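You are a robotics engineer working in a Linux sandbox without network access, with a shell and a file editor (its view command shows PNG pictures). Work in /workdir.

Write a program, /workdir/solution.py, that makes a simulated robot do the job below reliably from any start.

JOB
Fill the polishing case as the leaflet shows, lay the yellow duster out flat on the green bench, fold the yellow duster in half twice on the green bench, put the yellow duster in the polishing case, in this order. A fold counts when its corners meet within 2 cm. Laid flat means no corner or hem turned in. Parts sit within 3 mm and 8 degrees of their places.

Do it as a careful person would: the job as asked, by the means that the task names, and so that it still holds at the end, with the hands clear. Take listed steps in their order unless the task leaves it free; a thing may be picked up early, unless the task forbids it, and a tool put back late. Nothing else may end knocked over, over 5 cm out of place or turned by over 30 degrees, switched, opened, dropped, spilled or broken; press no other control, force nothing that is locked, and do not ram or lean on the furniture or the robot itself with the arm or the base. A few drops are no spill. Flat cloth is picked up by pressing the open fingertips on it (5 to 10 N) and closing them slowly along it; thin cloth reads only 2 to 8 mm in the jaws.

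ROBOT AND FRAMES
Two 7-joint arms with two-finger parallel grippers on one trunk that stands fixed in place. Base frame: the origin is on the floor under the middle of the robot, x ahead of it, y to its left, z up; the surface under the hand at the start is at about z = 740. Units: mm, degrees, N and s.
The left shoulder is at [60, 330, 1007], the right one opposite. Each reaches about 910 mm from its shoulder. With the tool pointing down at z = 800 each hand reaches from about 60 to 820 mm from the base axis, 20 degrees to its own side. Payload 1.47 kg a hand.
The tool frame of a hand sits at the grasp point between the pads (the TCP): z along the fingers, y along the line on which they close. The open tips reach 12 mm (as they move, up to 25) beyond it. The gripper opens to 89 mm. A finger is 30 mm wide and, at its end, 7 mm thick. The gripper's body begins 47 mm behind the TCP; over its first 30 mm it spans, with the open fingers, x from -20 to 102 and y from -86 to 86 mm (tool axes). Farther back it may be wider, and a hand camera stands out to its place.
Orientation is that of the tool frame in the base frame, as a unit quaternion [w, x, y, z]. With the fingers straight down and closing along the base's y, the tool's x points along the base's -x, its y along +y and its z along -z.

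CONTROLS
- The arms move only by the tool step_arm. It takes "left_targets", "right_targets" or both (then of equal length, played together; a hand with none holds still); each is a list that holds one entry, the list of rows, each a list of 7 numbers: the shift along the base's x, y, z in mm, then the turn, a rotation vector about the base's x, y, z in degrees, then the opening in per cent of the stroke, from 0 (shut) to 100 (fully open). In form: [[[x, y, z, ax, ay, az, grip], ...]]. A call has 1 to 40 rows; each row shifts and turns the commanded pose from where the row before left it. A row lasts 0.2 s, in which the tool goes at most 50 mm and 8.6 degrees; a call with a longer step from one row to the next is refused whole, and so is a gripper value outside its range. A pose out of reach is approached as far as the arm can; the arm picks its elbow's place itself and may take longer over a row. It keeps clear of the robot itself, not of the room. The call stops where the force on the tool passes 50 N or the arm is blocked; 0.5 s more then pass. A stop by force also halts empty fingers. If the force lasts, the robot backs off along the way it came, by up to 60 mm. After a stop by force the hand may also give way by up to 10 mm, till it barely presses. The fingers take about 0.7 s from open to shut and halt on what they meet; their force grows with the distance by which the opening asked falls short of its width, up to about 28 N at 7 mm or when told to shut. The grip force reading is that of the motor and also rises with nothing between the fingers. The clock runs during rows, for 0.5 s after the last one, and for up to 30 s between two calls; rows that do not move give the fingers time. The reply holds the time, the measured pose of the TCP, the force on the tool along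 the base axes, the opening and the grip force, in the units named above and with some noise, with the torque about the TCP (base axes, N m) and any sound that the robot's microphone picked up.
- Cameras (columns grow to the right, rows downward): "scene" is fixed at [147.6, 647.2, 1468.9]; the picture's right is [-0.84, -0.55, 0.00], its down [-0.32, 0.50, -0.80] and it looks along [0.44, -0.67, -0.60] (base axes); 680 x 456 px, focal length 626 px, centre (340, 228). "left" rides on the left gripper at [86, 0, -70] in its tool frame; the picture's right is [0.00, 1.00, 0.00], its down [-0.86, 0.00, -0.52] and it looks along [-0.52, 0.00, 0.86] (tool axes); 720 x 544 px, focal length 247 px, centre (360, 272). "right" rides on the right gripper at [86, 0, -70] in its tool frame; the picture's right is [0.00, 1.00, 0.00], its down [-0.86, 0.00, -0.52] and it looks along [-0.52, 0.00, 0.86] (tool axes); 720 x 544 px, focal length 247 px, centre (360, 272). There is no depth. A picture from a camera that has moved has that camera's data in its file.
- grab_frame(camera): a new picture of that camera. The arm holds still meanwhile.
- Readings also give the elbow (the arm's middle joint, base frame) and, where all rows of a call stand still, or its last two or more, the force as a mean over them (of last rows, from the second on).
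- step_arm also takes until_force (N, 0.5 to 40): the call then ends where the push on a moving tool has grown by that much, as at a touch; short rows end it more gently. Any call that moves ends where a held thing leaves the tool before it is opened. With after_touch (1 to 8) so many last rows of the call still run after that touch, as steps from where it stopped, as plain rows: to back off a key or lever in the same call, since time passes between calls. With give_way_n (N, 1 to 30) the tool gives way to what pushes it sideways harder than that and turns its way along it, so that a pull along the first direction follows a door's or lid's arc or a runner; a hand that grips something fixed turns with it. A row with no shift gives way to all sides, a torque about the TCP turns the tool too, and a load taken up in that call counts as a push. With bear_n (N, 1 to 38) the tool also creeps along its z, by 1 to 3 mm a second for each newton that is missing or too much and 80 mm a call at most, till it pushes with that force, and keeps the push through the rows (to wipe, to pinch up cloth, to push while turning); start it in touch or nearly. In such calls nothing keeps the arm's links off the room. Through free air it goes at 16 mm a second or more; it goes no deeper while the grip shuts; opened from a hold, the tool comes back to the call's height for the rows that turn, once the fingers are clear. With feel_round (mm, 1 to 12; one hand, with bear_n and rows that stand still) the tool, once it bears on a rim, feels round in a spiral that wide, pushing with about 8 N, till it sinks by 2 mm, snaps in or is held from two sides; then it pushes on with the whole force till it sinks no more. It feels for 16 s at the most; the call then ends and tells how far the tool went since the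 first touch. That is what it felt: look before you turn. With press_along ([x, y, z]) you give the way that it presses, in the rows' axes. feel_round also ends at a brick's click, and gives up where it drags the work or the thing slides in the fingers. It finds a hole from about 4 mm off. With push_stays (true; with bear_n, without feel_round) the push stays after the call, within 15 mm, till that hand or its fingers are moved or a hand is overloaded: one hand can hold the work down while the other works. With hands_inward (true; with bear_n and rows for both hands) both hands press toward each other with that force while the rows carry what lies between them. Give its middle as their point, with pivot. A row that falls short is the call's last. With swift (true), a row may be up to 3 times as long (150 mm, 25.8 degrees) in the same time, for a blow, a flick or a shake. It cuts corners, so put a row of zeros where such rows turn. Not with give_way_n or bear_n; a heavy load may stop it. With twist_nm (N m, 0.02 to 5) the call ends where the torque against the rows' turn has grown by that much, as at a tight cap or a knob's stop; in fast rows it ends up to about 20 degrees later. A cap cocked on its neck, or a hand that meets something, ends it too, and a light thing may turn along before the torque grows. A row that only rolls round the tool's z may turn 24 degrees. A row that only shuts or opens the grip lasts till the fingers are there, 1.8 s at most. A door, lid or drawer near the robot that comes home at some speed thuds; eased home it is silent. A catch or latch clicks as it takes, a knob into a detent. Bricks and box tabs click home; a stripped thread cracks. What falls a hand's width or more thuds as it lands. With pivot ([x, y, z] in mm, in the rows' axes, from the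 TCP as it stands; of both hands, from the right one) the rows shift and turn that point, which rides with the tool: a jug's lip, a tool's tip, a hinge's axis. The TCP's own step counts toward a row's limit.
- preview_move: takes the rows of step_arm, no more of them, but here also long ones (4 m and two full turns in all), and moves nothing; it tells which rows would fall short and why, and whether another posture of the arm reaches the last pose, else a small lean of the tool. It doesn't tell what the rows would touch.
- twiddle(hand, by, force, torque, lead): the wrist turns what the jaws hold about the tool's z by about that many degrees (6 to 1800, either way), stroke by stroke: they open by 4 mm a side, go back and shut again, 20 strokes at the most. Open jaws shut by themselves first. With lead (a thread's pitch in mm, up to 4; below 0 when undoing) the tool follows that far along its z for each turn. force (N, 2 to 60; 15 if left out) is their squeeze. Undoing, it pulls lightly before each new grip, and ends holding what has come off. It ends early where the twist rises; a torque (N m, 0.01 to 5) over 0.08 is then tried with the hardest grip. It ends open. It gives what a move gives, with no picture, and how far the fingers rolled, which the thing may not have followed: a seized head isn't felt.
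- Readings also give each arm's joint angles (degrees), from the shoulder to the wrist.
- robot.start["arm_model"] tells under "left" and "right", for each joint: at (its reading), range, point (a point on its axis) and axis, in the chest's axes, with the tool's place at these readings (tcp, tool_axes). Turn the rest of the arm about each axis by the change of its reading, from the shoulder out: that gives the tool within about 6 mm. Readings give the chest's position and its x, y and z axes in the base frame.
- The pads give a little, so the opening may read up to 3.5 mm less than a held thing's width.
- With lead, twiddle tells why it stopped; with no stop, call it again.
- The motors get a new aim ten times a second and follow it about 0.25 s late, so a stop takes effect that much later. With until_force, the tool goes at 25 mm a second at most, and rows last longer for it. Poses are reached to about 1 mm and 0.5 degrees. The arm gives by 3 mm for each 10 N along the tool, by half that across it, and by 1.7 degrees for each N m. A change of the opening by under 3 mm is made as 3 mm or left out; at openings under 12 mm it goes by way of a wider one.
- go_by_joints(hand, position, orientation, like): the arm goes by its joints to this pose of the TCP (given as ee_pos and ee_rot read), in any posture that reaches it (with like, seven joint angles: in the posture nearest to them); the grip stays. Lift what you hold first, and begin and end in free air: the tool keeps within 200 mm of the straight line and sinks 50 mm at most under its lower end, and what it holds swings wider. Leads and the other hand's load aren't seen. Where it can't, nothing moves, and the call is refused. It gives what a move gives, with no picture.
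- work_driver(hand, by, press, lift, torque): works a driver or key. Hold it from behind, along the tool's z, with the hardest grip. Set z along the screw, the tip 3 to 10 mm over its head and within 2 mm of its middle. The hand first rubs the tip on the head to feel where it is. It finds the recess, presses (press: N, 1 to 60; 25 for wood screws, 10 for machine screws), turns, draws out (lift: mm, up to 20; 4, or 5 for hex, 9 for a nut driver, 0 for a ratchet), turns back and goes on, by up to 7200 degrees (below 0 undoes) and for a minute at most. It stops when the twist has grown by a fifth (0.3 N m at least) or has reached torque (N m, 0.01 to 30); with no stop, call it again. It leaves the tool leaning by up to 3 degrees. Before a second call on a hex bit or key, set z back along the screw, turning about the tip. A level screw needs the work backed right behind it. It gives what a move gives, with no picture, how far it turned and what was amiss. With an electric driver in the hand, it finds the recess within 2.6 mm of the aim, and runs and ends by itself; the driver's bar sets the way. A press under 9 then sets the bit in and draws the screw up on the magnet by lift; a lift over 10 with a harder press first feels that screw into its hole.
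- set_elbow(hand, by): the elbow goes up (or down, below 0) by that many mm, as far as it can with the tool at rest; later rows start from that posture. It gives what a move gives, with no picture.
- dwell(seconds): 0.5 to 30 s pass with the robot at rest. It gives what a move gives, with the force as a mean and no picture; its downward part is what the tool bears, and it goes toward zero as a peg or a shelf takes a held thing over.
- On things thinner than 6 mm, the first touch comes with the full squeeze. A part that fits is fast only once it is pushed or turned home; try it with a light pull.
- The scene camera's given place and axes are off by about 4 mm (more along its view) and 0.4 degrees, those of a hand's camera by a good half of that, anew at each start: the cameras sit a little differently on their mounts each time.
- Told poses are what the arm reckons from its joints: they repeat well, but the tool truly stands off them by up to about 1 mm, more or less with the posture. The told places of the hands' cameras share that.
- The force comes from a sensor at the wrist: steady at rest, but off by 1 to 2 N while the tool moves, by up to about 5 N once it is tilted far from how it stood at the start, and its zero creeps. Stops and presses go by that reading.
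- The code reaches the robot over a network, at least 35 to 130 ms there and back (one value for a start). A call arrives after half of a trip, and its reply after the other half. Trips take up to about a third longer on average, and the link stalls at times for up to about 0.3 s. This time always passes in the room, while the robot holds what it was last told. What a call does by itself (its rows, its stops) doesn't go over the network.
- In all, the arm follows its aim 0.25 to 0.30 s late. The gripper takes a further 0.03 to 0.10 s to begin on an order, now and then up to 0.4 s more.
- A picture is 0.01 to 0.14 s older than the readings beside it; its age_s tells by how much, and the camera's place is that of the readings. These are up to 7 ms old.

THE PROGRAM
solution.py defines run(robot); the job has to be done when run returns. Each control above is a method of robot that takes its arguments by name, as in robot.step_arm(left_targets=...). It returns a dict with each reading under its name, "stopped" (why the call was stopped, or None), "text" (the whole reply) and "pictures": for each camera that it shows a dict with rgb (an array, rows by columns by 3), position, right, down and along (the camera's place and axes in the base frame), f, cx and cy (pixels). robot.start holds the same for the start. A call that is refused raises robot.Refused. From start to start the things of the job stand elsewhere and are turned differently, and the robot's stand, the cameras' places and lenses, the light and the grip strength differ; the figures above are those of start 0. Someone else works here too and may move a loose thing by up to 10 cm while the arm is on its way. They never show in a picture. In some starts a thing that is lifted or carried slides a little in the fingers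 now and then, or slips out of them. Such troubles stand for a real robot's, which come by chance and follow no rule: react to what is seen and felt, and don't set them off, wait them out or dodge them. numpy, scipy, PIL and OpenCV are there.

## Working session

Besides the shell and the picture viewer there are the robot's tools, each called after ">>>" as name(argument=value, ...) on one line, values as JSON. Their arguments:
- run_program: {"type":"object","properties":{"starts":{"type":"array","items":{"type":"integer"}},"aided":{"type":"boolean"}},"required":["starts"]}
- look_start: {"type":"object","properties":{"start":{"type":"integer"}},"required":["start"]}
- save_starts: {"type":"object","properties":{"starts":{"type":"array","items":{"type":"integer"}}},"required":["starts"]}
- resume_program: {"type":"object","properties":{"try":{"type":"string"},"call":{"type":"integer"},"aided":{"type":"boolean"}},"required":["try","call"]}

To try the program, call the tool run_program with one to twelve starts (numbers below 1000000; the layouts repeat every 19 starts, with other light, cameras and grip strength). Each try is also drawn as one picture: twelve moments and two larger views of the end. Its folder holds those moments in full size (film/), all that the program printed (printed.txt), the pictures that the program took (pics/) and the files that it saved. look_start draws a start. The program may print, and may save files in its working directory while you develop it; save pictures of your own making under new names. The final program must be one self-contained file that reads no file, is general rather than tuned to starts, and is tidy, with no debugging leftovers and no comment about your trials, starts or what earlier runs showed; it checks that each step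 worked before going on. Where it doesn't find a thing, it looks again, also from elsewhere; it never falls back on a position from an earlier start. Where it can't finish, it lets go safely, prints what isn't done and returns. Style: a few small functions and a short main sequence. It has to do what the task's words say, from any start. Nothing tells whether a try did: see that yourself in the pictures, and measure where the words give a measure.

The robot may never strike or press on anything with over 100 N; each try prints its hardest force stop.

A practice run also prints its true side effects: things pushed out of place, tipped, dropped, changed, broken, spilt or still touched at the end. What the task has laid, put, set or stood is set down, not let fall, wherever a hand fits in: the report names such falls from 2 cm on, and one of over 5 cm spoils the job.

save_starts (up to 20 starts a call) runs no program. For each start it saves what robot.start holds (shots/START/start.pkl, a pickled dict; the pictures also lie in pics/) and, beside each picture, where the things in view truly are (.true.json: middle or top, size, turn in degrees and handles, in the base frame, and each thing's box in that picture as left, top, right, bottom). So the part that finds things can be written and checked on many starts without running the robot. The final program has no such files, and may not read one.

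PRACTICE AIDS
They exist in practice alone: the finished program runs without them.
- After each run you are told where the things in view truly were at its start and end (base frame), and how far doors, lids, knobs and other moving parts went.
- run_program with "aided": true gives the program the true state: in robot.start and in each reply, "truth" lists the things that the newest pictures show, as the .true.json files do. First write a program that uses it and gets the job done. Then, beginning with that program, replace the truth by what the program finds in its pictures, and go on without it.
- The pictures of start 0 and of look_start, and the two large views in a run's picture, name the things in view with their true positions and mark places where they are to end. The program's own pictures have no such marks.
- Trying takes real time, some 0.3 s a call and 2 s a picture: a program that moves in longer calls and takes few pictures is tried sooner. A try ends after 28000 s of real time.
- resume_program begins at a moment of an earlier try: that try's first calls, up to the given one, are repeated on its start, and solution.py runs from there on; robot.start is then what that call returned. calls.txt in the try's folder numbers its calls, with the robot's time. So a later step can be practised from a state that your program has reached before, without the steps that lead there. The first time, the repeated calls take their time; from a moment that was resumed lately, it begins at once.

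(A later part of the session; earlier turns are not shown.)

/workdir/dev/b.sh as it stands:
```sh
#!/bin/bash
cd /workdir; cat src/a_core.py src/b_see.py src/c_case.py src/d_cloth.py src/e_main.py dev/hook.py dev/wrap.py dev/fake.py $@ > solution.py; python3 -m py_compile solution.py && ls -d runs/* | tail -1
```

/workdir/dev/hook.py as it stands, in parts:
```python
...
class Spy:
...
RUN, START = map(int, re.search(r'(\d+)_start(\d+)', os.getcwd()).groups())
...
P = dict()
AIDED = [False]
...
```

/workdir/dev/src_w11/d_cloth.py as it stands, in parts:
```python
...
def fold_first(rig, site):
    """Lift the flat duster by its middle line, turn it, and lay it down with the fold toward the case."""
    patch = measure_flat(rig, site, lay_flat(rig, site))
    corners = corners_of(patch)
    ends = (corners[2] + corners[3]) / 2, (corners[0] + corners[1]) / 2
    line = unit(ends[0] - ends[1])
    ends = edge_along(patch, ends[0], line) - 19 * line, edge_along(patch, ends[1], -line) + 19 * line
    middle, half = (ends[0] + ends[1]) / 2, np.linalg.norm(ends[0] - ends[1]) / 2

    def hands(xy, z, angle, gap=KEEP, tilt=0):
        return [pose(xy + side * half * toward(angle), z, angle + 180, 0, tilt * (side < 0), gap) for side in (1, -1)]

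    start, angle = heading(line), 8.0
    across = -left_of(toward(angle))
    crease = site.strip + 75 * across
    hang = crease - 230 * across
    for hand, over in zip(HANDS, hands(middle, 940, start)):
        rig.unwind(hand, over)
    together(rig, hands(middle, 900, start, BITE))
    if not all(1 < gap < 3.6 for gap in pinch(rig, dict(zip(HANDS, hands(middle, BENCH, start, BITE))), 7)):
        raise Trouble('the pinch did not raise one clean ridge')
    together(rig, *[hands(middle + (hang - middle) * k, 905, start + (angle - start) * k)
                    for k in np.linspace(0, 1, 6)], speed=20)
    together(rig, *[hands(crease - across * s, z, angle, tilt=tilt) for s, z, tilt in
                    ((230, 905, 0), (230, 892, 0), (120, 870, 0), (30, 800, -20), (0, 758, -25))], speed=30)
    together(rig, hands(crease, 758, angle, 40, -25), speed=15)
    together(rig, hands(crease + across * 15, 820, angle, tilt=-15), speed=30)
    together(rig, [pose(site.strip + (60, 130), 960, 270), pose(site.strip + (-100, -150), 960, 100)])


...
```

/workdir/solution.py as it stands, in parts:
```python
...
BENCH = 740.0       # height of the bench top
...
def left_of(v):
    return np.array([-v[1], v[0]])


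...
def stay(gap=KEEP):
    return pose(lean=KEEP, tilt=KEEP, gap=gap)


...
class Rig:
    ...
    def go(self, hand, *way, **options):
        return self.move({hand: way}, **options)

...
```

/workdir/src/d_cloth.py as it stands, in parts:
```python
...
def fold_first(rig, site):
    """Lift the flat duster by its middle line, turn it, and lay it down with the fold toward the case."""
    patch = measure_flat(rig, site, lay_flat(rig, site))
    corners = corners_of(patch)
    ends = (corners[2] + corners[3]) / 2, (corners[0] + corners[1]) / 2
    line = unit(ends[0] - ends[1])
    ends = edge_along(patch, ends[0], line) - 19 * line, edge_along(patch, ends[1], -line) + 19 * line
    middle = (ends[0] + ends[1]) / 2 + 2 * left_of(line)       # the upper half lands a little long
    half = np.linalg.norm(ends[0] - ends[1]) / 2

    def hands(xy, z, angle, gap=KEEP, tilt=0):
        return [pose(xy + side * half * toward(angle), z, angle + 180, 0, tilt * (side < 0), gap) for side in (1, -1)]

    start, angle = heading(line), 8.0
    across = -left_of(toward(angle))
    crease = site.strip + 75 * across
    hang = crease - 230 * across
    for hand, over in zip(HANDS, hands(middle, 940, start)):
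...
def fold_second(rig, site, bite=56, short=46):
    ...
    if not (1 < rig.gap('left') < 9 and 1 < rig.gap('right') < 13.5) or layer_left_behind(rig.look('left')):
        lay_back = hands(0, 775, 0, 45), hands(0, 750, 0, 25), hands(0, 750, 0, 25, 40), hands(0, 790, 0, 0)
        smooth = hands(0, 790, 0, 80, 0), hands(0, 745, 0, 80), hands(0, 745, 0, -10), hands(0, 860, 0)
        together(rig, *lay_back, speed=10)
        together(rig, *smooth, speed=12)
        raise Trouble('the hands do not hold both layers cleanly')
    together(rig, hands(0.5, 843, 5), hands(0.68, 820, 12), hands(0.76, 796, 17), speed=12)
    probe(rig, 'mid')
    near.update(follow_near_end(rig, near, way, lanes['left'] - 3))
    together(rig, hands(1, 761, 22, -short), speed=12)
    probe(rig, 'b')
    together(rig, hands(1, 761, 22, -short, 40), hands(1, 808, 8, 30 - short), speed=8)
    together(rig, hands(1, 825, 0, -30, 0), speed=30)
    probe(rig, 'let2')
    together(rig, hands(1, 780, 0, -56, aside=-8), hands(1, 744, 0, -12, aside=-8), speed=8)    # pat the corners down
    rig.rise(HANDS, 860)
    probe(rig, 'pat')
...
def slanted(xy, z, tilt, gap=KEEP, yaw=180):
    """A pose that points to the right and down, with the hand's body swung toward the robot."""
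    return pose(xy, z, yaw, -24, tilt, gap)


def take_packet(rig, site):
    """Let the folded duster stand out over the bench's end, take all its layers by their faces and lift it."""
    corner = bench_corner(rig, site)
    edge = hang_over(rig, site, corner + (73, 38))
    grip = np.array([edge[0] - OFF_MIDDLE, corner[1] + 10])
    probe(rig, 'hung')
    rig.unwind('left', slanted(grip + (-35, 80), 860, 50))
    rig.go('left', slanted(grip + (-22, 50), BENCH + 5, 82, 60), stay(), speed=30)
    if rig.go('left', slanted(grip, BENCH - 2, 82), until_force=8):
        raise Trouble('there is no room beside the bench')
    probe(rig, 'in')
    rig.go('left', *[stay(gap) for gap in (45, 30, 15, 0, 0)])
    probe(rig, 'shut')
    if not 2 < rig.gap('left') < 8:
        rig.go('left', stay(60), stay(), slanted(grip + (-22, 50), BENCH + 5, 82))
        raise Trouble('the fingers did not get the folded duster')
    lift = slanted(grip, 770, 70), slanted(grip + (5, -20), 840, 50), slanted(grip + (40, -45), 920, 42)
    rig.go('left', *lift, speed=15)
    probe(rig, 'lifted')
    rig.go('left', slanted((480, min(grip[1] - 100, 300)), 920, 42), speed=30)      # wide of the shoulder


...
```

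```bash
cd /workdir; cp -r src dev/src_b; python3 - <<'EOF'
def sub(p,a,b):
    s=open(p).read(); assert s.count(a)==1,(p,a); open(p,'w').write(s.replace(a,b))
p='src/d_cloth.py'
sub(p,"""    middle = (ends[0] + ends[1]) / 2 + 2 * left_of(line)       # the upper half lands a little long
    half = np.linalg.norm(ends[0] - ends[1]) / 2
""","""    middle, half = (ends[0] + ends[1]) / 2, np.linalg.norm(ends[0] - ends[1]) / 2
""")
sub(p,"lanes['left'] - 3))","lanes['left']))")
sub(p,"""    rig.go('left', *[stay(gap) for gap in (45, 30, 15, 0, 0)])
""","""    bent = slanted(grip - (0, P['in']), BENCH + P['h'], P['tilt'])        # the layers are clamped with the bend that they are laid down with
    rig.go('left', stay(45), stay(30), stay(15), bent, stay(), stay(0), stay(), speed=6)
""")
sub(p,"""        rig.go('left', stay(60), stay(), slanted(grip + (-22, 50), BENCH + 5, 82))
""","""        rig.go('left', stay(22), stay(), slanted(grip + (-22, 50), BENCH + 30, 60))
""")
sub(p,"""    lift = slanted(grip, 770, 70), slanted(grip + (5, -20), 840, 50), slanted(grip + (40, -45), 920, 42)
    rig.go('left', *lift, speed=15)
""","""    rig.go('left', slanted(grip + (5, -20), 840, 48), slanted(grip + (40, -45), 920, 42), speed=15)
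""")
EOF
cat > dev/x_v.py <<'EOF'
P.update([dict(h=10, tilt=60, **{'in': 3}), dict(h=18, tilt=45, **{'in': 6})][START % 2])
_probe = probe
def probe(rig, tag, *more):
    if tag in ('shut', 'laid'): _probe(rig, tag, *more)
_run = run
def run(robot):
    AIDED[0] = 'truth' in robot.start
    _run(Spy(robot))
EOF
dev/b.sh dev/x_v.py; sed -n '/^def take_packet/,/^def put_in/p' solution.py
```

```text
runs/212_start365
def take_packet(rig, site):
    """Let the folded duster stand out over the bench's end, take all its layers by their faces and lift it."""
    corner = bench_corner(rig, site)
    edge = hang_over(rig, site, corner + (73, 38))
    grip = np.array([edge[0] - OFF_MIDDLE, corner[1] + 10])
    probe(rig, 'hung')
    rig.unwind('left', slanted(grip + (-35, 80), 860, 50))
    rig.go('left', slanted(grip + (-22, 50), BENCH + 5, 82, 60), stay(), speed=30)
    if rig.go('left', slanted(grip, BENCH - 2, 82), until_force=8):
        raise Trouble('there is no room beside the bench')
    probe(rig, 'in')
    bent = slanted(grip - (0, P['in']), BENCH + P['h'], P['tilt'])        # the layers are clamped with the bend that they are laid down with
    rig.go('left', stay(45), stay(30), stay(15), bent, stay(), stay(0), stay(), speed=6)
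    probe(rig, 'shut')
    if not 2 < rig.gap('left') < 8:
        rig.go('left', stay(22), stay(), slanted(grip + (-22, 50), BENCH + 30, 60))
        raise Trouble('the fingers did not get the folded duster')
    rig.go('left', slanted(grip + (5, -20), 840, 48), slanted(grip + (40, -45), 920, 42), speed=15)
    probe(rig, 'lifted')
    rig.go('left', slanted((480, min(grip[1] - 100, 300)), 920, 42), speed=30)      # wide of the shoulder


def put_in_case(rig, case):
```

>>> run_program(starts=[367,368,369,370,371,372,373,374,377,378,379,381], aided=true)

```text
start 367: the program ran to its end; ended at 517 s after 310 calls; force stops 0; side effects: none; picture: runs/213_start367/film.png
truly, at the start (base frame, mm): white compound bar middle [315.0, -63.0, 783.0], turned -171.0 degrees; red compound bar middle [292.0, -115.0, 783.0], turned -5.0 degrees; blue compound bar middle [342.0, -275.0, 783.0], turned -145.0 degrees; hard buffing wheel middle [313.0, -385.0, 759.0], turned -111.0 degrees; yellow duster middle [638.0, 332.0, 753.0], its own corners [[510.0, 289.0, 741.0], [721.0, 237.0, 741.0], [758.0, 389.0, 741.0], [563.0, 440.0, 741.0]], 40% lying open; green bench top [645.0, -142.0, 740.0], turned -90.0 degrees; polishing case top [484.0, -167.0, 758.0], turned -90.0 degrees; polishing case middle [484.0, -215.0, 779.0], turned -90.0 degrees; polishing board middle [442.0, -215.0, 746.0], turned -90.0 degrees
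truly, at the end (base frame, mm): white compound bar middle [409.0, -313.0, 805.0], turned 90.0 degrees; red compound bar middle [449.0, -313.0, 805.0], turned -90.0 degrees; blue compound bar middle [488.0, -313.0, 805.0], turned -90.0 degrees; hard buffing wheel middle [546.0, -313.0, 784.0], turned 15.0 degrees; yellow duster middle [486.0, -161.0, 762.0], its own corners [[408.0, -85.0, 759.0], [416.0, -96.0, 759.0], [426.0, -91.0, 763.0], [421.0, -87.0, 762.0]], 27% lying open; green bench top [645.0, -142.0, 740.0], turned -90.0 degrees; polishing case top [484.0, -167.0, 758.0], turned -90.0 degrees; polishing case middle [484.0, -215.0, 779.0], turned -90.0 degrees; polishing board middle [442.0, -215.0, 746.0], turned -90.0 degrees; red tape gun middle [644.0, 629.0, 769.0], turned 10.0 degrees
F2 [17] -9,10 7,6 3,9; F2 [20] -9,9 9,9 4,11; case [19] -8,11 10,5 5,9;

start 368: the program ran to its end; ended at 608 s after 372 calls; force stops 0; side effects: none; picture: runs/213_start368/film.png
truly, at the start (base frame, mm): white compound bar middle [397.0, -202.0, 783.0], turned 176.0 degrees; red compound bar middle [410.0, -279.0, 783.0], turned -64.0 degrees; blue compound bar middle [393.0, -362.0, 783.0], turned -172.0 degrees; hard buffing wheel middle [398.0, -419.0, 762.0], turned -7.0 degrees; yellow duster middle [734.0, 222.0, 753.0], its own corners [[621.0, 147.0, 741.0], [839.0, 150.0, 741.0], [836.0, 307.0, 741.0], [635.0, 307.0, 741.0]], 39% lying open; green bench top [745.0, -242.0, 740.0], turned -90.0 degrees; polishing case top [584.0, -267.0, 758.0], turned -90.0 degrees; polishing board middle [542.0, -315.0, 746.0], turned -90.0 degrees; polishing case middle [584.0, -315.0, 779.0], turned -90.0 degrees
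truly, at the end (base frame, mm): white compound bar middle [506.0, -409.0, 805.0], turned 89.0 degrees; red compound bar middle [546.0, -410.0, 805.0], turned -91.0 degrees; blue compound bar middle [586.0, -411.0, 805.0], turned -91.0 degrees; hard buffing wheel middle [644.0, -412.0, 784.0], turned 4.0 degrees; yellow duster middle [581.0, -259.0, 761.0], its own corners [[504.0, -181.0, 759.0], [516.0, -186.0, 759.0], [514.0, -196.0, 763.0], [507.0, -195.0, 762.0]], 28% lying open; green bench top [745.0, -242.0, 740.0], turned -90.0 degrees; polishing case top [585.0, -266.0, 758.0], turned -91.0 degrees; polishing case middle [584.0, -313.0, 779.0], turned -91.0 degrees; polishing board middle [542.0, -315.0, 746.0], turned -90.0 degrees
TROUBLE the part does not go in
TROUBLE the part does not go in
TROUBLE the fingers did not shut on the part
F2 [15] -8,6 0,-6 -4,-6; F2 [24] -9,9 -2,6^23 -7,7^22; case [18] -12,5 -2,-10 -9,-9;

start 369: the program ran to its end; ended at 581 s after 359 calls; force stops 0; side effects: none; picture: runs/213_start369/film.png
truly, at the start (base frame, mm): white compound bar middle [330.0, -94.0, 771.0], turned -107.0 degrees; red compound bar middle [389.0, -179.0, 783.0], turned 99.0 degrees; blue compound bar middle [386.0, -483.0, 751.0], turned -168.0 degrees; hard buffing wheel middle [325.0, -301.0, 757.0], turned 22.0 degrees; yellow duster middle [606.0, 318.0, 753.0], its own corners [[489.0, 249.0, 741.0], [706.0, 240.0, 741.0], [712.0, 397.0, 741.0], [511.0, 408.0, 741.0]], 40% lying open; green bench top [695.0, -192.0, 740.0], turned -90.0 degrees; polishing case top [534.0, -217.0, 758.0], turned -90.0 degrees; polishing board middle [492.0, -265.0, 746.0], turned -90.0 degrees; polishing case middle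 [534.0, -265.0, 779.0], turned -90.0 degrees
truly, at the end (base frame, mm): white compound bar middle [470.0, -366.0, 805.0], turned -93.0 degrees; red compound bar middle [510.0, -368.0, 805.0], turned 87.0 degrees; blue compound bar middle [551.0, -370.0, 805.0], turned -93.0 degrees; hard buffing wheel middle [608.0, -374.0, 784.0], turned 63.0 degrees; yellow duster middle [557.0, -220.0, 762.0], its own corners [[486.0, -136.0, 759.0], [494.0, -147.0, 759.0], [495.0, -150.0, 763.0], [492.0, -148.0, 762.0]], 28% lying open; green bench top [695.0, -192.0, 740.0], turned -90.0 degrees; polishing case top [554.0, -225.0, 758.0], turned -93.0 degrees; polishing case middle [552.0, -273.0, 779.0], turned -93.0 degrees; polishing board middle [510.0, -271.0, 746.0], turned -93.0 degrees; red tape gun middle [694.0, 579.0, 769.0], turned 10.0 degrees
F2 [13] -10,9 -1,0 -2,2; F2 [14] -9,8 0,3 -2,4; case [17] -8,11 1,-3 -2,-1;

start 370: the program ran to its end; ended at 491 s after 290 calls; force stops 0; side effects: none; picture: runs/213_start370/film.png
truly, at the start (base frame, mm): white compound bar middle [448.0, -257.0, 783.0], turned -87.0 degrees; red compound bar middle [393.0, -157.0, 783.0], turned -35.0 degrees; blue compound bar middle [405.0, -292.0, 783.0], turned -54.0 degrees; hard buffing wheel middle [395.0, -387.0, 762.0], turned -78.0 degrees; yellow duster middle [701.0, 298.0, 753.0], its own corners [[593.0, 216.0, 741.0], [810.0, 234.0, 741.0], [797.0, 390.0, 741.0], [596.0, 376.0, 741.0]], 40% lying open; green bench top [745.0, -192.0, 740.0], turned -90.0 degrees; polishing case top [584.0, -218.0, 758.0], turned -90.0 degrees; polishing case middle [584.0, -265.0, 779.0], turned -90.0 degrees; polishing board middle [542.0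, -265.0, 746.0], turned -90.0 degrees
truly, at the end (base frame, mm): white compound bar middle [509.0, -363.0, 805.0], turned -90.0 degrees; red compound bar middle [549.0, -363.0, 805.0], turned -90.0 degrees; blue compound bar middle [589.0, -363.0, 805.0], turned -90.0 degrees; hard buffing wheel middle [646.0, -363.0, 784.0], turned -62.0 degrees; yellow duster middle [592.0, -214.0, 763.0], its own corners [[519.0, -136.0, 760.0], [526.0, -149.0, 758.0], [524.0, -147.0, 763.0], [518.0, -143.0, 762.0]], 27% lying open; green bench top [745.0, -192.0, 740.0], turned -90.0 degrees; polishing case top [584.0, -217.0, 758.0], turned -90.0 degrees; polishing case middle [584.0, -265.0, 779.0], turned -90.0 degrees; polishing board middle [542.0, -265.0, 746.0], turned -90.0 degrees
F2 [19] -8,17 -2,12 -8,15; F2 [19] -7,14^-10 -2,13 -8,15; case [15] -7,13 -2,2 -8,6;

start 371: the program ran to its end; ended at 481 s after 291 calls; force stops 0; side effects: none; picture: runs/213_start371/film.png
truly, at the start (base frame, mm): white compound bar middle [389.0, -192.0, 783.0], turned 29.0 degrees; red compound bar middle [354.0, -256.0, 783.0], turned 15.0 degrees; blue compound bar middle [380.0, -301.0, 783.0], turned 96.0 degrees; hard buffing wheel middle [382.0, -417.0, 762.0], turned -64.0 degrees; yellow duster middle [710.0, 309.0, 753.0], its own corners [[599.0, 231.0, 741.0], [816.0, 241.0, 741.0], [808.0, 397.0, 741.0], [607.0, 391.0, 741.0]], 39% lying open; green bench top [695.0, -192.0, 740.0], turned -90.0 degrees; polishing case top [534.0, -217.0, 758.0], turned -90.0 degrees; polishing case middle [534.0, -265.0, 779.0], turned -90.0 degrees; polishing board middle [492.0, -265.0, 746.0], turned -90.0 degrees; polishing leaflet middle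 [807.0, -256.0, 873.0], turned -90.0 degrees
truly, at the end (base frame, mm): white compound bar middle [457.0, -361.0, 805.0], turned 90.0 degrees; red compound bar middle [497.0, -362.0, 805.0], turned 90.0 degrees; blue compound bar middle [537.0, -362.0, 805.0], turned 90.0 degrees; hard buffing wheel middle [595.0, -362.0, 784.0], turned -53.0 degrees; yellow duster middle [539.0, -215.0, 761.0], its own corners [[475.0, -139.0, 759.0], [481.0, -144.0, 759.0], [467.0, -142.0, 762.0], [466.0, -141.0, 761.0]], 28% lying open; green bench top [695.0, -192.0, 740.0], turned -90.0 degrees; polishing case top [534.0, -217.0, 758.0], turned -90.0 degrees; polishing case middle [533.0, -264.0, 779.0], turned -90.0 degrees; polishing board middle [492.0, -265.0, 746.0], turned -90.0 degrees; red tape gun middle [694.0, 579.0, 769.0], turned 10.0 degrees
truly, parts that move: brown carton back wall turns from 90 (shut) to 0 (open) degrees: 178 at the start, 178 to 178 on the way, 178 at the end
F2 [17] -7,5 -14,3 -16,4; F2 [17] -6,6 -14,6 -15,7; case [15] -6,5 -14,2 -15,3;

start 372: the program ran to its end; ended at 1463 s after 924 calls; force stops 1, the hardest at 50 N; side effects: none; picture: runs/213_start372/film.png
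truly, at the start (base frame, mm): white compound bar middle [357.0, -161.0, 783.0], turned 160.0 degrees; red compound bar middle [380.0, -300.0, 783.0], turned 72.0 degrees; blue compound bar middle [348.0, -207.0, 783.0], turned 34.0 degrees; hard buffing wheel middle [377.0, -453.0, 762.0], turned 164.0 degrees; yellow duster middle [657.0, 249.0, 753.0], its own corners [[525.0, 217.0, 741.0], [731.0, 146.0, 741.0], [781.0, 294.0, 741.0], [592.0, 363.0, 741.0]], 41% lying open; green bench top [695.0, -242.0, 740.0], turned -90.0 degrees; polishing case top [534.0, -268.0, 758.0], turned -90.0 degrees; polishing case middle [534.0, -315.0, 779.0], turned -90.0 degrees; polishing board middle [492.0, -315.0, 746.0], turned -90.0 degrees; polishing leaflet middle [804.0, -281.0, 873.0], turned -95.0 degrees
truly, at the end (base frame, mm): white compound bar middle [358.0, -161.0, 783.0], turned 160.0 degrees; red compound bar middle [381.0, -300.0, 783.0], turned 73.0 degrees; blue compound bar middle [414.0, -582.0, 755.0], turned -6.0 degrees; hard buffing wheel middle [377.0, -453.0, 762.0], turned 166.0 degrees; yellow duster middle [657.0, 249.0, 753.0], its own corners [[525.0, 217.0, 741.0], [731.0, 146.0, 741.0], [781.0, 294.0, 741.0], [592.0, 363.0, 741.0]], 41% lying open; green bench top [695.0, -242.0, 740.0], turned -90.0 degrees; polishing case top [514.0, -246.0, 758.0], turned -93.0 degrees; polishing case middle [511.0, -293.0, 779.0], turned -93.0 degrees; polishing board middle [493.0, -314.0, 746.0], turned -90.0 degrees; red tape gun middle [694.0, 529.0, 769.0], turned 10.0 degrees
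TROUBLE the part does not go in
TROUBLE the part does not go in
TROUBLE the part does not go in
TROUBLE the part does not go in
TROUBLE the part has slipped
TROUBLE the blue part is not in its place
TROUBLE the part does not go in
TROUBLE the part does not go in
TROUBLE the part does not go in
TROUBLE the part does not go in
TROUBLE the part does not go in
TROUBLE the blue part is not in its place
TROUBLE the part does not go in
TROUBLE the part does not go in
TROUBLE the part does not go in
TROUBLE the part does not go in
TROUBLE the blue part is not in its place
TROUBLE the part does not go in
TROUBLE the part does not go in
TROUBLE the part does not go in
TROUBLE the part has slipped
TROUBLE the part has slipped
Not done: fill the case, lay the duster flat, fold it twice, put it in the case (the blue part is not in its place)

start 373: the program ran to its end; ended at 540 s after 306 calls; force stops 0; side effects: none; picture: runs/213_start373/film.png
truly, at the start (base frame, mm): white compound bar middle [398.0, -114.0, 783.0], turned 48.0 degrees; red compound bar middle [349.0, -118.0, 783.0], turned -7.0 degrees; blue compound bar middle [398.0, -323.0, 783.0], turned -142.0 degrees; hard buffing wheel middle [373.0, -260.0, 762.0], turned -90.0 degrees; yellow duster middle [651.0, 336.0, 753.0], its own corners [[532.0, 270.0, 741.0], [750.0, 256.0, 741.0], [759.0, 413.0, 741.0], [558.0, 428.0, 741.0]], 39% lying open; green bench top [695.0, -92.0, 740.0], turned -90.0 degrees; polishing case top [534.0, -117.0, 758.0], turned -90.0 degrees; polishing case middle [534.0, -165.0, 779.0], turned -90.0 degrees; polishing board middle [492.0, -165.0, 746.0], turned -90.0 degrees; polishing leaflet middle [838.0, -24.0, 873.0], turned -107.0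 degrees
truly, at the end (base frame, mm): white compound bar middle [457.0, -263.0, 805.0], turned 90.0 degrees; red compound bar middle [497.0, -264.0, 805.0], turned 90.0 degrees; blue compound bar middle [537.0, -264.0, 805.0], turned -90.0 degrees; hard buffing wheel middle [595.0, -264.0, 784.0], turned -102.0 degrees; yellow duster middle [531.0, -119.0, 762.0], its own corners [[459.0, -33.0, 759.0], [466.0, -43.0, 759.0], [473.0, -52.0, 765.0], [464.0, -52.0, 766.0]], 28% lying open; green bench top [695.0, -92.0, 740.0], turned -90.0 degrees; polishing case top [534.0, -118.0, 758.0], turned -90.0 degrees; polishing case middle [534.0, -165.0, 779.0], turned -90.0 degrees
truly, parts that move: brown carton right bottom flap turns from 90 (shut) to 0 (open) degrees: -0 at the start, -0 to -0 on the way, -0 at the end; brown carton back bottom flap turns from 90 (shut) to 0 (open) degrees: 0 at the start, 0 to 0 on the way, 0 at the end; brown carton right wall turns from 90 (shut) to 0 (open) degrees: 2 at the start, 2 to 2 on the way, 2 at the end; brown carton back wall turns from 90 (shut) to 0 (open) degrees: 178 at the start, 178 to 178 on the way, 178 at the end
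F2 [23] -8,10 9,-4 2,-5^9; F2 [23] -6,8 6,-2^11 -1,-2^10; case [24] -7,10 7,-9 -2,-9;

start 374: the program ran to its end; ended at 559 s after 315 calls; force stops 0; side effects: none; picture: runs/213_start374/film.png
truly, at the start (base frame, mm): white compound bar middle [424.0, -115.0, 783.0], turned -55.0 degrees; red compound bar middle [393.0, -183.0, 783.0], turned 14.0 degrees; blue compound bar middle [452.0, -482.0, 755.0], turned -6.0 degrees; hard buffing wheel middle [411.0, -300.0, 762.0], turned -162.0 degrees; yellow duster middle [673.0, 247.0, 753.0], its own corners [[542.0, 212.0, 741.0], [749.0, 146.0, 741.0], [796.0, 296.0, 741.0], [605.0, 359.0, 741.0]], 40% lying open; green bench top [745.0, -192.0, 740.0], turned -90.0 degrees; polishing case top [584.0, -217.0, 758.0], turned -90.0 degrees; polishing board middle [542.0, -265.0, 746.0], turned -90.0 degrees; polishing case middle [584.0, -265.0, 779.0], turned -90.0 degrees
truly, at the end (base frame, mm): white compound bar middle [508.0, -363.0, 805.0], turned -90.0 degrees; red compound bar middle [549.0, -363.0, 805.0], turned -89.0 degrees; blue compound bar middle [589.0, -363.0, 805.0], turned -90.0 degrees; hard buffing wheel middle [646.0, -362.0, 784.0], turned -169.0 degrees; yellow duster middle [584.0, -214.0, 767.0], its own corners [[511.0, -138.0, 759.0], [529.0, -139.0, 759.0], [517.0, -152.0, 764.0], [511.0, -155.0, 761.0]], 27% lying open; green bench top [745.0, -192.0, 740.0], turned -90.0 degrees; polishing case top [584.0, -217.0, 758.0], turned -90.0 degrees; polishing case middle [584.0, -265.0, 779.0], turned -90.0 degrees; polishing board middle [542.0, -265.0, 746.0], turned -90.0 degrees
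F2 [19] -18,1 -11,-5 -17,-9; F2 [20] -18,2 -11,-3 -16,-6^10; case [24] -18,1 -12,-13 -18,-16;

start 377: the program ran to its end; ended at 616 s after 344 calls; force stops 0; side effects: none; picture: runs/213_start377/film.png
truly, at the start (base frame, mm): white compound bar middle [254.0, -163.0, 783.0], turned -33.0 degrees; red compound bar middle [274.0, -208.0, 783.0], turned -90.0 degrees; blue compound bar middle [259.0, -423.0, 783.0], turned -118.0 degrees; hard buffing wheel middle [269.0, -290.0, 762.0], turned 18.0 degrees; yellow duster middle [614.0, 292.0, 753.0], its own corners [[521.0, 194.0, 741.0], [732.0, 246.0, 741.0], [694.0, 398.0, 741.0], [498.0, 352.0, 741.0]], 40% lying open; green bench top [595.0, -192.0, 740.0], turned -90.0 degrees; polishing case top [434.0, -217.0, 758.0], turned -90.0 degrees; polishing case middle [434.0, -265.0, 779.0], turned -90.0 degrees; polishing board middle [392.0, -265.0, 746.0], turned -90.0 degrees; polishing leaflet middle [685.0, -280.0, 873.0], turned -97.0 degrees
truly, at the end (base frame, mm): white compound bar middle [358.0, -363.0, 805.0], turned -90.0 degrees; red compound bar middle [398.0, -362.0, 805.0], turned -90.0 degrees; blue compound bar middle [438.0, -362.0, 805.0], turned -90.0 degrees; hard buffing wheel middle [496.0, -363.0, 784.0], turned 3.0 degrees; yellow duster middle [438.0, -215.0, 762.0], its own corners [[365.0, -142.0, 759.0], [374.0, -146.0, 759.0], [368.0, -149.0, 764.0], [362.0, -147.0, 760.0]], 27% lying open; green bench top [595.0, -192.0, 740.0], turned -90.0 degrees; polishing case top [434.0, -217.0, 758.0], turned -90.0 degrees; polishing case middle [434.0, -265.0, 779.0], turned -90.0 degrees; polishing board middle [392.0, -265.0, 746.0], turned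 -90.0 degrees
TROUBLE the hands do not hold both layers cleanly
TROUBLE the hands do not hold both layers cleanly
F2 [11] -9,6 -6,1 -11,2; F2 [10] -8,5 -6,3 -10,2; case [12] -9,4 -6,-3 -12,-1;

start 378: the program ran to its end; ended at 692 s after 398 calls; force stops 0; side effects: none; picture: runs/213_start378/film.png
truly, at the start (base frame, mm): white compound bar middle [335.0, -95.0, 783.0], turned 59.0 degrees; red compound bar middle [330.0, -11.0, 751.0], turned 177.0 degrees; blue compound bar middle [351.0, -226.0, 783.0], turned -88.0 degrees; hard buffing wheel middle [325.0, -162.0, 762.0], turned -70.0 degrees; yellow duster middle [648.0, 306.0, 753.0], its own corners [[543.0, 219.0, 741.0], [759.0, 245.0, 741.0], [740.0, 401.0, 741.0], [540.0, 379.0, 741.0]], 40% lying open; green bench top [645.0, -142.0, 740.0], turned -90.0 degrees; polishing case top [484.0, -167.0, 758.0], turned -90.0 degrees; polishing case middle [484.0, -215.0, 779.0], turned -90.0 degrees; polishing board middle [442.0, -215.0, 746.0], turned -90.0 degrees; polishing leaflet middle [744.0, -188.0, 873.0], turned -88.0 degrees
truly, at the end (base frame, mm): white compound bar middle [408.0, -312.0, 805.0], turned 90.0 degrees; red compound bar middle [448.0, -312.0, 805.0], turned 90.0 degrees; blue compound bar middle [488.0, -313.0, 805.0], turned -90.0 degrees; hard buffing wheel middle [546.0, -312.0, 784.0], turned -107.0 degrees; yellow duster middle [487.0, -161.0, 761.0], its own corners [[413.0, -84.0, 759.0], [420.0, -91.0, 759.0], [421.0, -95.0, 763.0], [416.0, -95.0, 763.0]], 27% lying open; polishing case top [484.0, -167.0, 758.0], turned -90.0 degrees; polishing case middle [484.0, -215.0, 779.0], turned -90.0 degrees; polishing board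 middle [442.0, -215.0, 746.0], turned -90.0 degrees; red tape gun middle [644.0, 629.0, 769.0], turned 10.0 degrees
TROUBLE the fingers did not shut on the part
TROUBLE the pinch did not raise one clean ridge
F2 [13] -8,10 1,5 -4,5; F2 [13] -8,9 1,8 -3,7; case [14] -7,7 1,-4 -4,-4;

start 379: the program ran to its end; ended at 557 s after 325 calls; force stops 0; side effects: none; picture: runs/213_start379/film.png
truly, at the start (base frame, mm): white compound bar middle [301.0, -63.0, 783.0], turned -104.0 degrees; red compound bar middle [336.0, -127.0, 783.0], turned 125.0 degrees; blue compound bar middle [324.0, -176.0, 783.0], turned -90.0 degrees; hard buffing wheel middle [276.0, -269.0, 758.0], turned -116.0 degrees; yellow duster middle [628.0, 425.0, 753.0], its own corners [[499.0, 382.0, 741.0], [710.0, 329.0, 741.0], [747.0, 481.0, 741.0], [553.0, 533.0, 741.0]], 40% lying open; green bench top [645.0, -92.0, 740.0], turned -90.0 degrees; polishing case top [484.0, -118.0, 758.0], turned -90.0 degrees; polishing board middle [442.0, -165.0, 746.0], turned -90.0 degrees; polishing case middle [484.0, -165.0, 779.0], turned -90.0 degrees
truly, at the end (base frame, mm): white compound bar middle [406.0, -263.0, 805.0], turned -91.0 degrees; red compound bar middle [447.0, -263.0, 805.0], turned 89.0 degrees; blue compound bar middle [486.0, -264.0, 805.0], turned -91.0 degrees; hard buffing wheel middle [544.0, -264.0, 784.0], turned -71.0 degrees; yellow duster middle [485.0, -114.0, 763.0], its own corners [[409.0, -35.0, 759.0], [419.0, -43.0, 759.0], [418.0, -52.0, 763.0], [415.0, -49.0, 762.0]], 27% lying open; green bench top [645.0, -92.0, 740.0], turned -90.0 degrees; polishing case top [484.0, -118.0, 758.0], turned -91.0 degrees; polishing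 case middle [483.0, -166.0, 779.0], turned -91.0 degrees
truly, parts that move: brown carton back bottom flap turns from 90 (shut) to 0 (open) degrees: 0 at the start, 0 to 0 on the way, 0 at the end; brown carton back wall turns from 90 (shut) to 0 (open) degrees: 178 at the start, 178 to 178 on the way, 178 at the end
F2 [17] -10,11 -1,-3 -3,2; F2 [18] -8,10 0,1^9 -2,5; case [20] -10,8 -1,-9 -4,-6;

start 381: the program ran to its end; ended at 603 s after 334 calls; force stops 0; side effects: none; picture: runs/213_start381/film.png
truly, at the start (base frame, mm): white compound bar middle [390.0, -189.0, 771.0], turned -172.0 degrees; red compound bar middle [431.0, -245.0, 783.0], turned -28.0 degrees; blue compound bar middle [379.0, -531.0, 771.0], turned -52.0 degrees; hard buffing wheel middle [423.0, -460.0, 762.0], turned -90.0 degrees; yellow duster middle [714.0, 233.0, 753.0], its own corners [[601.0, 157.0, 741.0], [819.0, 162.0, 741.0], [814.0, 319.0, 741.0], [613.0, 317.0, 741.0]], 40% lying open; green bench top [745.0, -292.0, 740.0], turned -90.0 degrees; polishing case top [584.0, -318.0, 758.0], turned -90.0 degrees; polishing board middle [542.0, -365.0, 746.0], turned -90.0 degrees; polishing case middle [584.0, -365.0, 779.0], turned -90.0 degrees
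truly, at the end (base frame, mm): white compound bar middle [527.0, -456.0, 805.0], turned 92.0 degrees; red compound bar middle [567.0, -454.0, 805.0], turned -88.0 degrees; blue compound bar middle [607.0, -453.0, 805.0], turned -88.0 degrees; hard buffing wheel middle [665.0, -451.0, 784.0], turned -69.0 degrees; yellow duster middle [624.0, 33.0, 744.0], its own corners [[460.0, 82.0, 742.0], [466.0, 76.0, 741.0], [715.0, 62.0, 749.0], [748.0, 116.0, 741.0]], 49% lying open; green bench top [745.0, -292.0, 740.0], turned -90.0 degrees; polishing case top [598.0, -307.0, 758.0], turned -88.0 degrees; red tape gun middle [744.0, 479.0, 769.0], turned 10.0 degrees; polishing board middle [556.0, -357.0, 746.0], turned -88.0 degrees; polishing case middle [599.0, -355.0, 779.0], turned -88.0 degrees
truly, parts that move: brown carton right bottom flap turns from 90 (shut) to 0 (open) degrees: -0 at the start, -0 to -0 on the way, -0 at the end
TROUBLE the part has slipped
TROUBLE the hands do not hold both layers cleanly
Not done: fold it twice, put it in the case (it found no way there; nothing moved)
```

```bash
cd /workdir; head -60 runs/213_start372/notes.txt | cut -c1-170; echo ....; grep -n -B8 -A1 "TROUBLE" runs/213_start368/notes.txt | cut -c1-150 | head -40; head -3 runs/213_start368/notes.txt
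```

```text
case 0.76 1.14 [538.7, -316.6, 784.0, 179.9, 0.0, 0.0]
calibrated [536.5, -311.5, 776.9, 180.2, 0.0, 0.0] [534.2, -319.0, 787.8, 180.1, 0.0, 0.0] [3.7, 1.1, 1.7]
survey blue 0.04 [480.7, -431.3, 820.0, 180.0, 0.0, 0.0]
survey red 0.76 [376.7, -321.3, 820.0, 260.0, 0.0, 0.0]
inspect red 0.92 21.59 22 30 62
inspect red 0.94 1.00 22 30 62
survey white 0.35 [366.7, -441.3, 770.0, 210.0, 0.0, 0.0]
inspect white 0.40 27.73 62 30 22
inspect white 0.40 2.83 62 30 22
survey wheel 0.82 [380.7, -449.3, 760.0, 180.0, 0.0, 0.0]
inspect wheel 0.82 5.39 54 54 20
survey blue 0.78 [346.7, -219.3, 852.0, 130.0, 0.0, 0.0]
inspect blue 0.91 12.37 22 30 62
inspect blue 0.91 1.00 22 30 62
survey white 0.48 [354.7, -177.3, 852.0, 250.0, 0.0, 0.0]
inspect white 0.81 15.52 22 30 62
inspect white 0.86 0.00 22 30 62
inspect blue 0.91 1.11 22 30 62
blue 22 30 62 [350.0, -208.0, 819.6, 124.3, 0.0, 0.0] [2.0, -1.0, 5.6]
grip True -0.32 [350.0, -208.0, 793.6, 124.3, 0.0, -0.0, 42.0]
shut 30.00
measure 0.90 [535.8, -311.7, 783.4, 180.2, 0.0, 0.0] [0.4, 3.5, -0.6, 0.1, 0.0, 0.0]
held [-2.1, -0.0, -6.0] 0 30.00
down [0.2, -2.0, 18.8]
felt [-0.1, -3.8, 6.0]
TROUBLE the part does not go in
set down [443.1, -605.6, 781.1, 180.0, 0.0, 0.0, 0.0]
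inspect blue 0.96 1.00 22 30 62
blue 22 30 62 [442.4, -606.6, 802.7, 179.8, 0.0, 0.0] [1.4, -0.6, 0.7]
grip True 97.84 [442.4, -606.6, 776.7, 179.8, 0.0, 0.0, 42.0]
shut 30.00
measure 0.92 [535.7, -311.8, 783.3, 180.2, 0.0, 0.0] [-0.0, -0.0, -0.7, 0.0, 0.0, 0.0]
held [-1.4, 0.1, -0.6] 0 30.00
down [0.4, -1.6, 14.3]
felt [-0.5, -3.1, 0.6]
inspect blue 0.92 3.00 22 30 62
blue 22 30 62 [541.0, -412.4, 847.4, 180.3, 0.0, 0.0] [3.0, 0.6, 11.4]
grip True 34.40 [541.0, -412.4, 821.4, -179.7, 0.0, 0.0, 42.0]
shut 30.00
measure 0.91 [536.1, -311.5, 783.1, 180.1, 0.0, 0.0] [0.4, 0.2, -0.9, -0.1, 0.0, 0.0]
held [-2.0, -0.3, -10.7] 1 30.00
down [0.2, -1.8, 25.0]
felt [-1.2, -2.4, 11.4]
TROUBLE the part does not go in
set down [443.7, -605.3, 786.9, 179.7, -0.1, 0.1, 0.0]
inspect blue 0.96 1.00 22 30 62
blue 22 30 62 [443.0, -606.3, 806.1, 180.1, 0.0, 0.0] [2.0, -0.3, 4.1]
grip True 99.02 [443.0, -606.3, 780.1, -179.9, 0.0, 0.0, 42.0]
shut 30.00
measure 0.90 [534.1, -310.0, 783.3, 179.9, 0.0, 0.0] [-2.0, 1.5, -0.7, -0.2, 0.0, 0.0]
held [-2.5, 0.0, -3.8] 1 30.00
down [0.5, 0.6, 19.8]
felt [-0.6, -2.9, 4.0]
inspect blue 0.92 2.00 22 30 62
blue 22 30 62 [538.5, -410.7, 847.7, 179.6, 0.0, 0.0] [3.5, 0.3, 11.7]
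grip True 34.68 [538.5, -410.7, 821.7, 179.6, 0.0, 0.0, 42.0]
shut 30.00
measure 0.89 [534.3, -310.2, 783.2, 179.9, 0.0, 0.0] [0.2, -0.1, -0.8, -0.1, 0.0, 0.0]
held [-2.5, -0.4, -12.2] 0 30.00
down [0.7, -1.1, 25.2]
....
15-inspect white 0.96 7.62 22 30 62
16-inspect blue 0.92 0.03 22 30 62
17-blue 22 30 62 [391.4, -361.9, 814.7, 98.0, 0.0, 0.0] [-1.6, 0.1, 0.7]
18-grip True 17.51 [391.4, -361.9, 788.7, 98.0, 0.0, 0.0, 42.0]
19-shut 30.10
20-measure 1.19 [581.9, -314.1, 784.8, 179.9, 0.0, 0.0] [-0.3, 0.2, 0.8, -0.1, 0.0, 0.0]
21-held [-38.6, 11.7, -53.4] 0 0.00
22-down [-0.2, 0.4, -9.0]
23:TROUBLE the part does not go in
24-inspect blue 0.00 71.99 62 30 22
--
37-inspect red 0.90 0.12 22 30 62
38-red 22 30 62 [408.5, -279.0, 814.5, 205.8, 0.0, 0.0] [-1.5, 0.0, 0.5]
39-grip True 21.99 [408.5, -279.0, 788.5, -154.2, 0.0, 0.0, 42.0]
40-shut 30.10
41-measure 1.01 [581.8, -314.0, 784.6, 180.0, 0.0, 0.0] [-0.0, 0.3, 0.6, 0.1, 0.0, 0.0]
42-held [2.3, 0.9, -6.2] 0 30.10
43-down [0.5, -0.8, 6.6]
44-felt [0.4, -0.5, 6.4]
45:TROUBLE the part does not go in
46-set down [483.4, -605.0, 782.7, 180.0, 0.0, 0.1, 0.0]
--
62-down [1.3, -0.4, 3.2]
63-inspect white 0.94 0.00 22 30 62
64-white 22 30 62 [503.1, -410.0, 841.2, 179.4, 0.0, 0.0] [-2.9, -1.0, 5.2]
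65-inspect wheel 0.86 0.14 54 54 20
66-wheel 54 54 20 [396.4, -418.5, 771.4, 134.9, 0.0, 0.0] [-1.6, 0.5, -0.6]
67-grip True 44.34 [396.4, -418.5, 758.4, 164.9, 0.0, 0.0, 66.0]
68-touched [0.2, 0.2, 8.7, 0.2, -0.2, -0.6, 0.0]
69-shut 0.00
70:TROUBLE the fingers did not shut on the part
71-inspect wheel 0.86 45.65 54 54 20
case 0.73 1.06 [575.5, -311.0, 784.0, 180.0, 0.0, 0.0]
calibrated [579.5, -319.3, 780.2, 180.1, 0.0, 0.0] [584.9, -309.2, 780.3, 180.1, 0.0, 0.0] [-5.1, -2.7, 3.7]
survey blue 0.70 [392.5, -348.3, 762.0, 260.0, 0.0, 0.0]
```

```bash
cd /workdir; tail -22 runs/213_start381/joints.txt | cut -c1-190; tail -12 runs/213_start381/calls.txt; grep -A1 "pinch" runs/213_start377/joints.txt | grep fold_second | cut -c1-170; for d in runs/213_*; do echo -n "${d: -3} "; grep -A1 pinch $d/joints.txt | grep fold_second | grep -o " g[0-9.]*" | tr -d '\n'; echo; done
```

```text
551 pinch [630 80 766] g13.2 f9.3 [24 46 -1 83 4 55 118] | [650 -24 768] g4.0 f12.2 [23 49 3 80 10 48 100] 
553 fold_second [645 82 763] g50.8 f11.0 [24 49 -1 79 3 55 118] | [650 -24 768] g4.0 f12.1 [23 49 3 80 10 48 100] 
555 pinch [647 85 763] g56.4 f4.8 [24 48 -2 82 3 52 118] | [650 -24 768] g4.0 f12.4 [23 49 3 80 10 48 100] 
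556 pinch [648 85 763] g56.8 f10.7 [24 48 -2 81 3 52 118] | [650 -24 768] g4.0 f12.0 [23 49 3 80 10 48 100] 
558 pinch [623 80 766] g12.8 f10.4 [24 45 -2 85 4 54 119] | [650 -24 768] g4.0 f12.2 [23 49 3 80 10 48 100] 
562 fold_second [573 77 845] g12.8 f-0.3 [25 26 0 104 6 49 118] | [598 -37 843] g3.6 f-0.3 [20 33 6 94 14 50 98] 
567 fold_second [677 90 814] g39.6 f-0.2 [21 45 -1 78 7 55 114] | [700 -19 814] g39.6 f-0.1 [20 57 4 58 13 62 98] 
574 fold_second [677 89 886] g0.0 f-0.2 [22 41 -3 73 7 64 115] | [701 -22 882] g0.0 f-0.2 [20 54 3 52 13 70 100] 
575 let_go [677 89 885] g24.8 f-0.2 [22 41 -3 73 7 64 115] | [701 -22 882] g0.0 f-0.3 [20 54 3 52 13 70 100] 
576 let_go [676 90 963] g24.8 f-0.8 [22 39 -3 64 7 76 116] | [701 -22 882] g0.0 f-0.3 [20 54 3 52 13 70 100] 
578 let_go [676 89 963] g24.8 f-0.3 [22 39 -3 63 7 76 116] | [701 -22 883] g24.8 f-0.2 [20 54 3 52 13 70 100] 
580 let_go [676 89 964] g24.8 f-0.3 [22 39 -3 63 7 76 116] | [701 -22 962] g24.8 f-0.3 [20 57 3 34 12 86 103] 
580 park [676 89 964] g24.8 f-0.3 [22 39 -3 63 7 76 116] | [701 -22 962] g24.8 f-0.2 [20 57 3 34 12 86 103] 
584 park [420 400 1024] g88.8 f0.1 [7 -22 -15 129 -6 73 84] | [701 -22 962] g24.8 f-0.2 [20 57 3 34 12 86 103] 
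586 park [420 400 1024] g88.8 f-0.1 [-11 -22 0 129 0 73 79] | [701 -22 963] g24.8 f-0.2 [20 57 3 33 12 86 103] 
590 park [420 400 1024] g88.8 f-0.2 [-11 -22 0 129 0 73 79] | [359 -521 1023] g88.8 f-0.3 [-8 -26 -21 131 -9 74 66] 
595 look_down [534 32 970] g88.8 f-0.2 [11 18 25 95 -8 68 128] | [360 -520 1024] g88.8 f-0.1 [-32 -24 -1 131 0 73 58] 
597 look [533 31 970] g88.8 f-0.2 [11 18 25 95 -8 68 128] | [360 -520 1024] g88.8 f-0.2 [-32 -24 -1 131 0 73 58] 
600 let_go [714 191 964] g88.8 f-0.2 [13 44 -2 53 2 82 109] | [360 -520 1024] g88.8 f-0.3 [-32 -24 -1 131 0 73 58] 
601 let_go [714 191 964] g88.8 f-0.3 [13 44 -2 53 2 82 109] | [360 -520 1024] g88.8 f-0.2 [-32 -24 -1 131 0 73 58] 
602 let_go [714 191 964] g88.8 f-0.3 [13 44 -2 53 2 82 109] | [360 -520 1024] g88.8 f-0.2 [-32 -24 -1 131 0 73 58] 
603 let_go [714 191 964] g88.8 f-0.2 [13 44 -2 53 2 82 109] | [360 -520 1024] g88.8 f-0.2 [-32 -24 -1 131 0 73 58] 
322 584.6 s go_by_joints
323 586.3 s step_arm
324 590.2 s step_arm
325 591.5 s go_by_joints
326 595.0 s step_arm
327 597.0 s step_arm
328 597.1 s grab_frame
329 599.2 s go_by_joints
330 600.3 s step_arm
331 601.2 s step_arm
332 602.3 s step_arm
333 603.1 s step_arm
402 fold_second [521 72 845] g3.9 f-1.0 [26 18 2 115 6 45 117] | [536 -32 843] g14.1 f1.1 [22 23 6 111 17 43 101] 
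450 fold_second [552 82 845] g4.8 f0.0 [24 22 2 109 5 47 116] | [573 -24 841] g13.5 f-0.1 [22 29 5 101 16 46 102] 
498 fold_second [597 82 844] g4.5 f-0.2 [24 29 0 99 6 50 120] | [621 -24 843] g12.9 f-0.3 [16 39 10 85 10 54 99] 
367  g4.8 g3.6
368  g5.9 g3.6
369  g4.7 g3.9
370  g4.3 g12.1
371  g6.4 g1.6
372 
373  g4.0 g11.6
374  g2.4 g3.6
377  g3.9 g14.1 g4.8 g13.5 g4.5 g12.9
378  g4.3 g4.8
379  g5.3 g11.2
381  g50.8 g4.0 g12.8 g3.6
```

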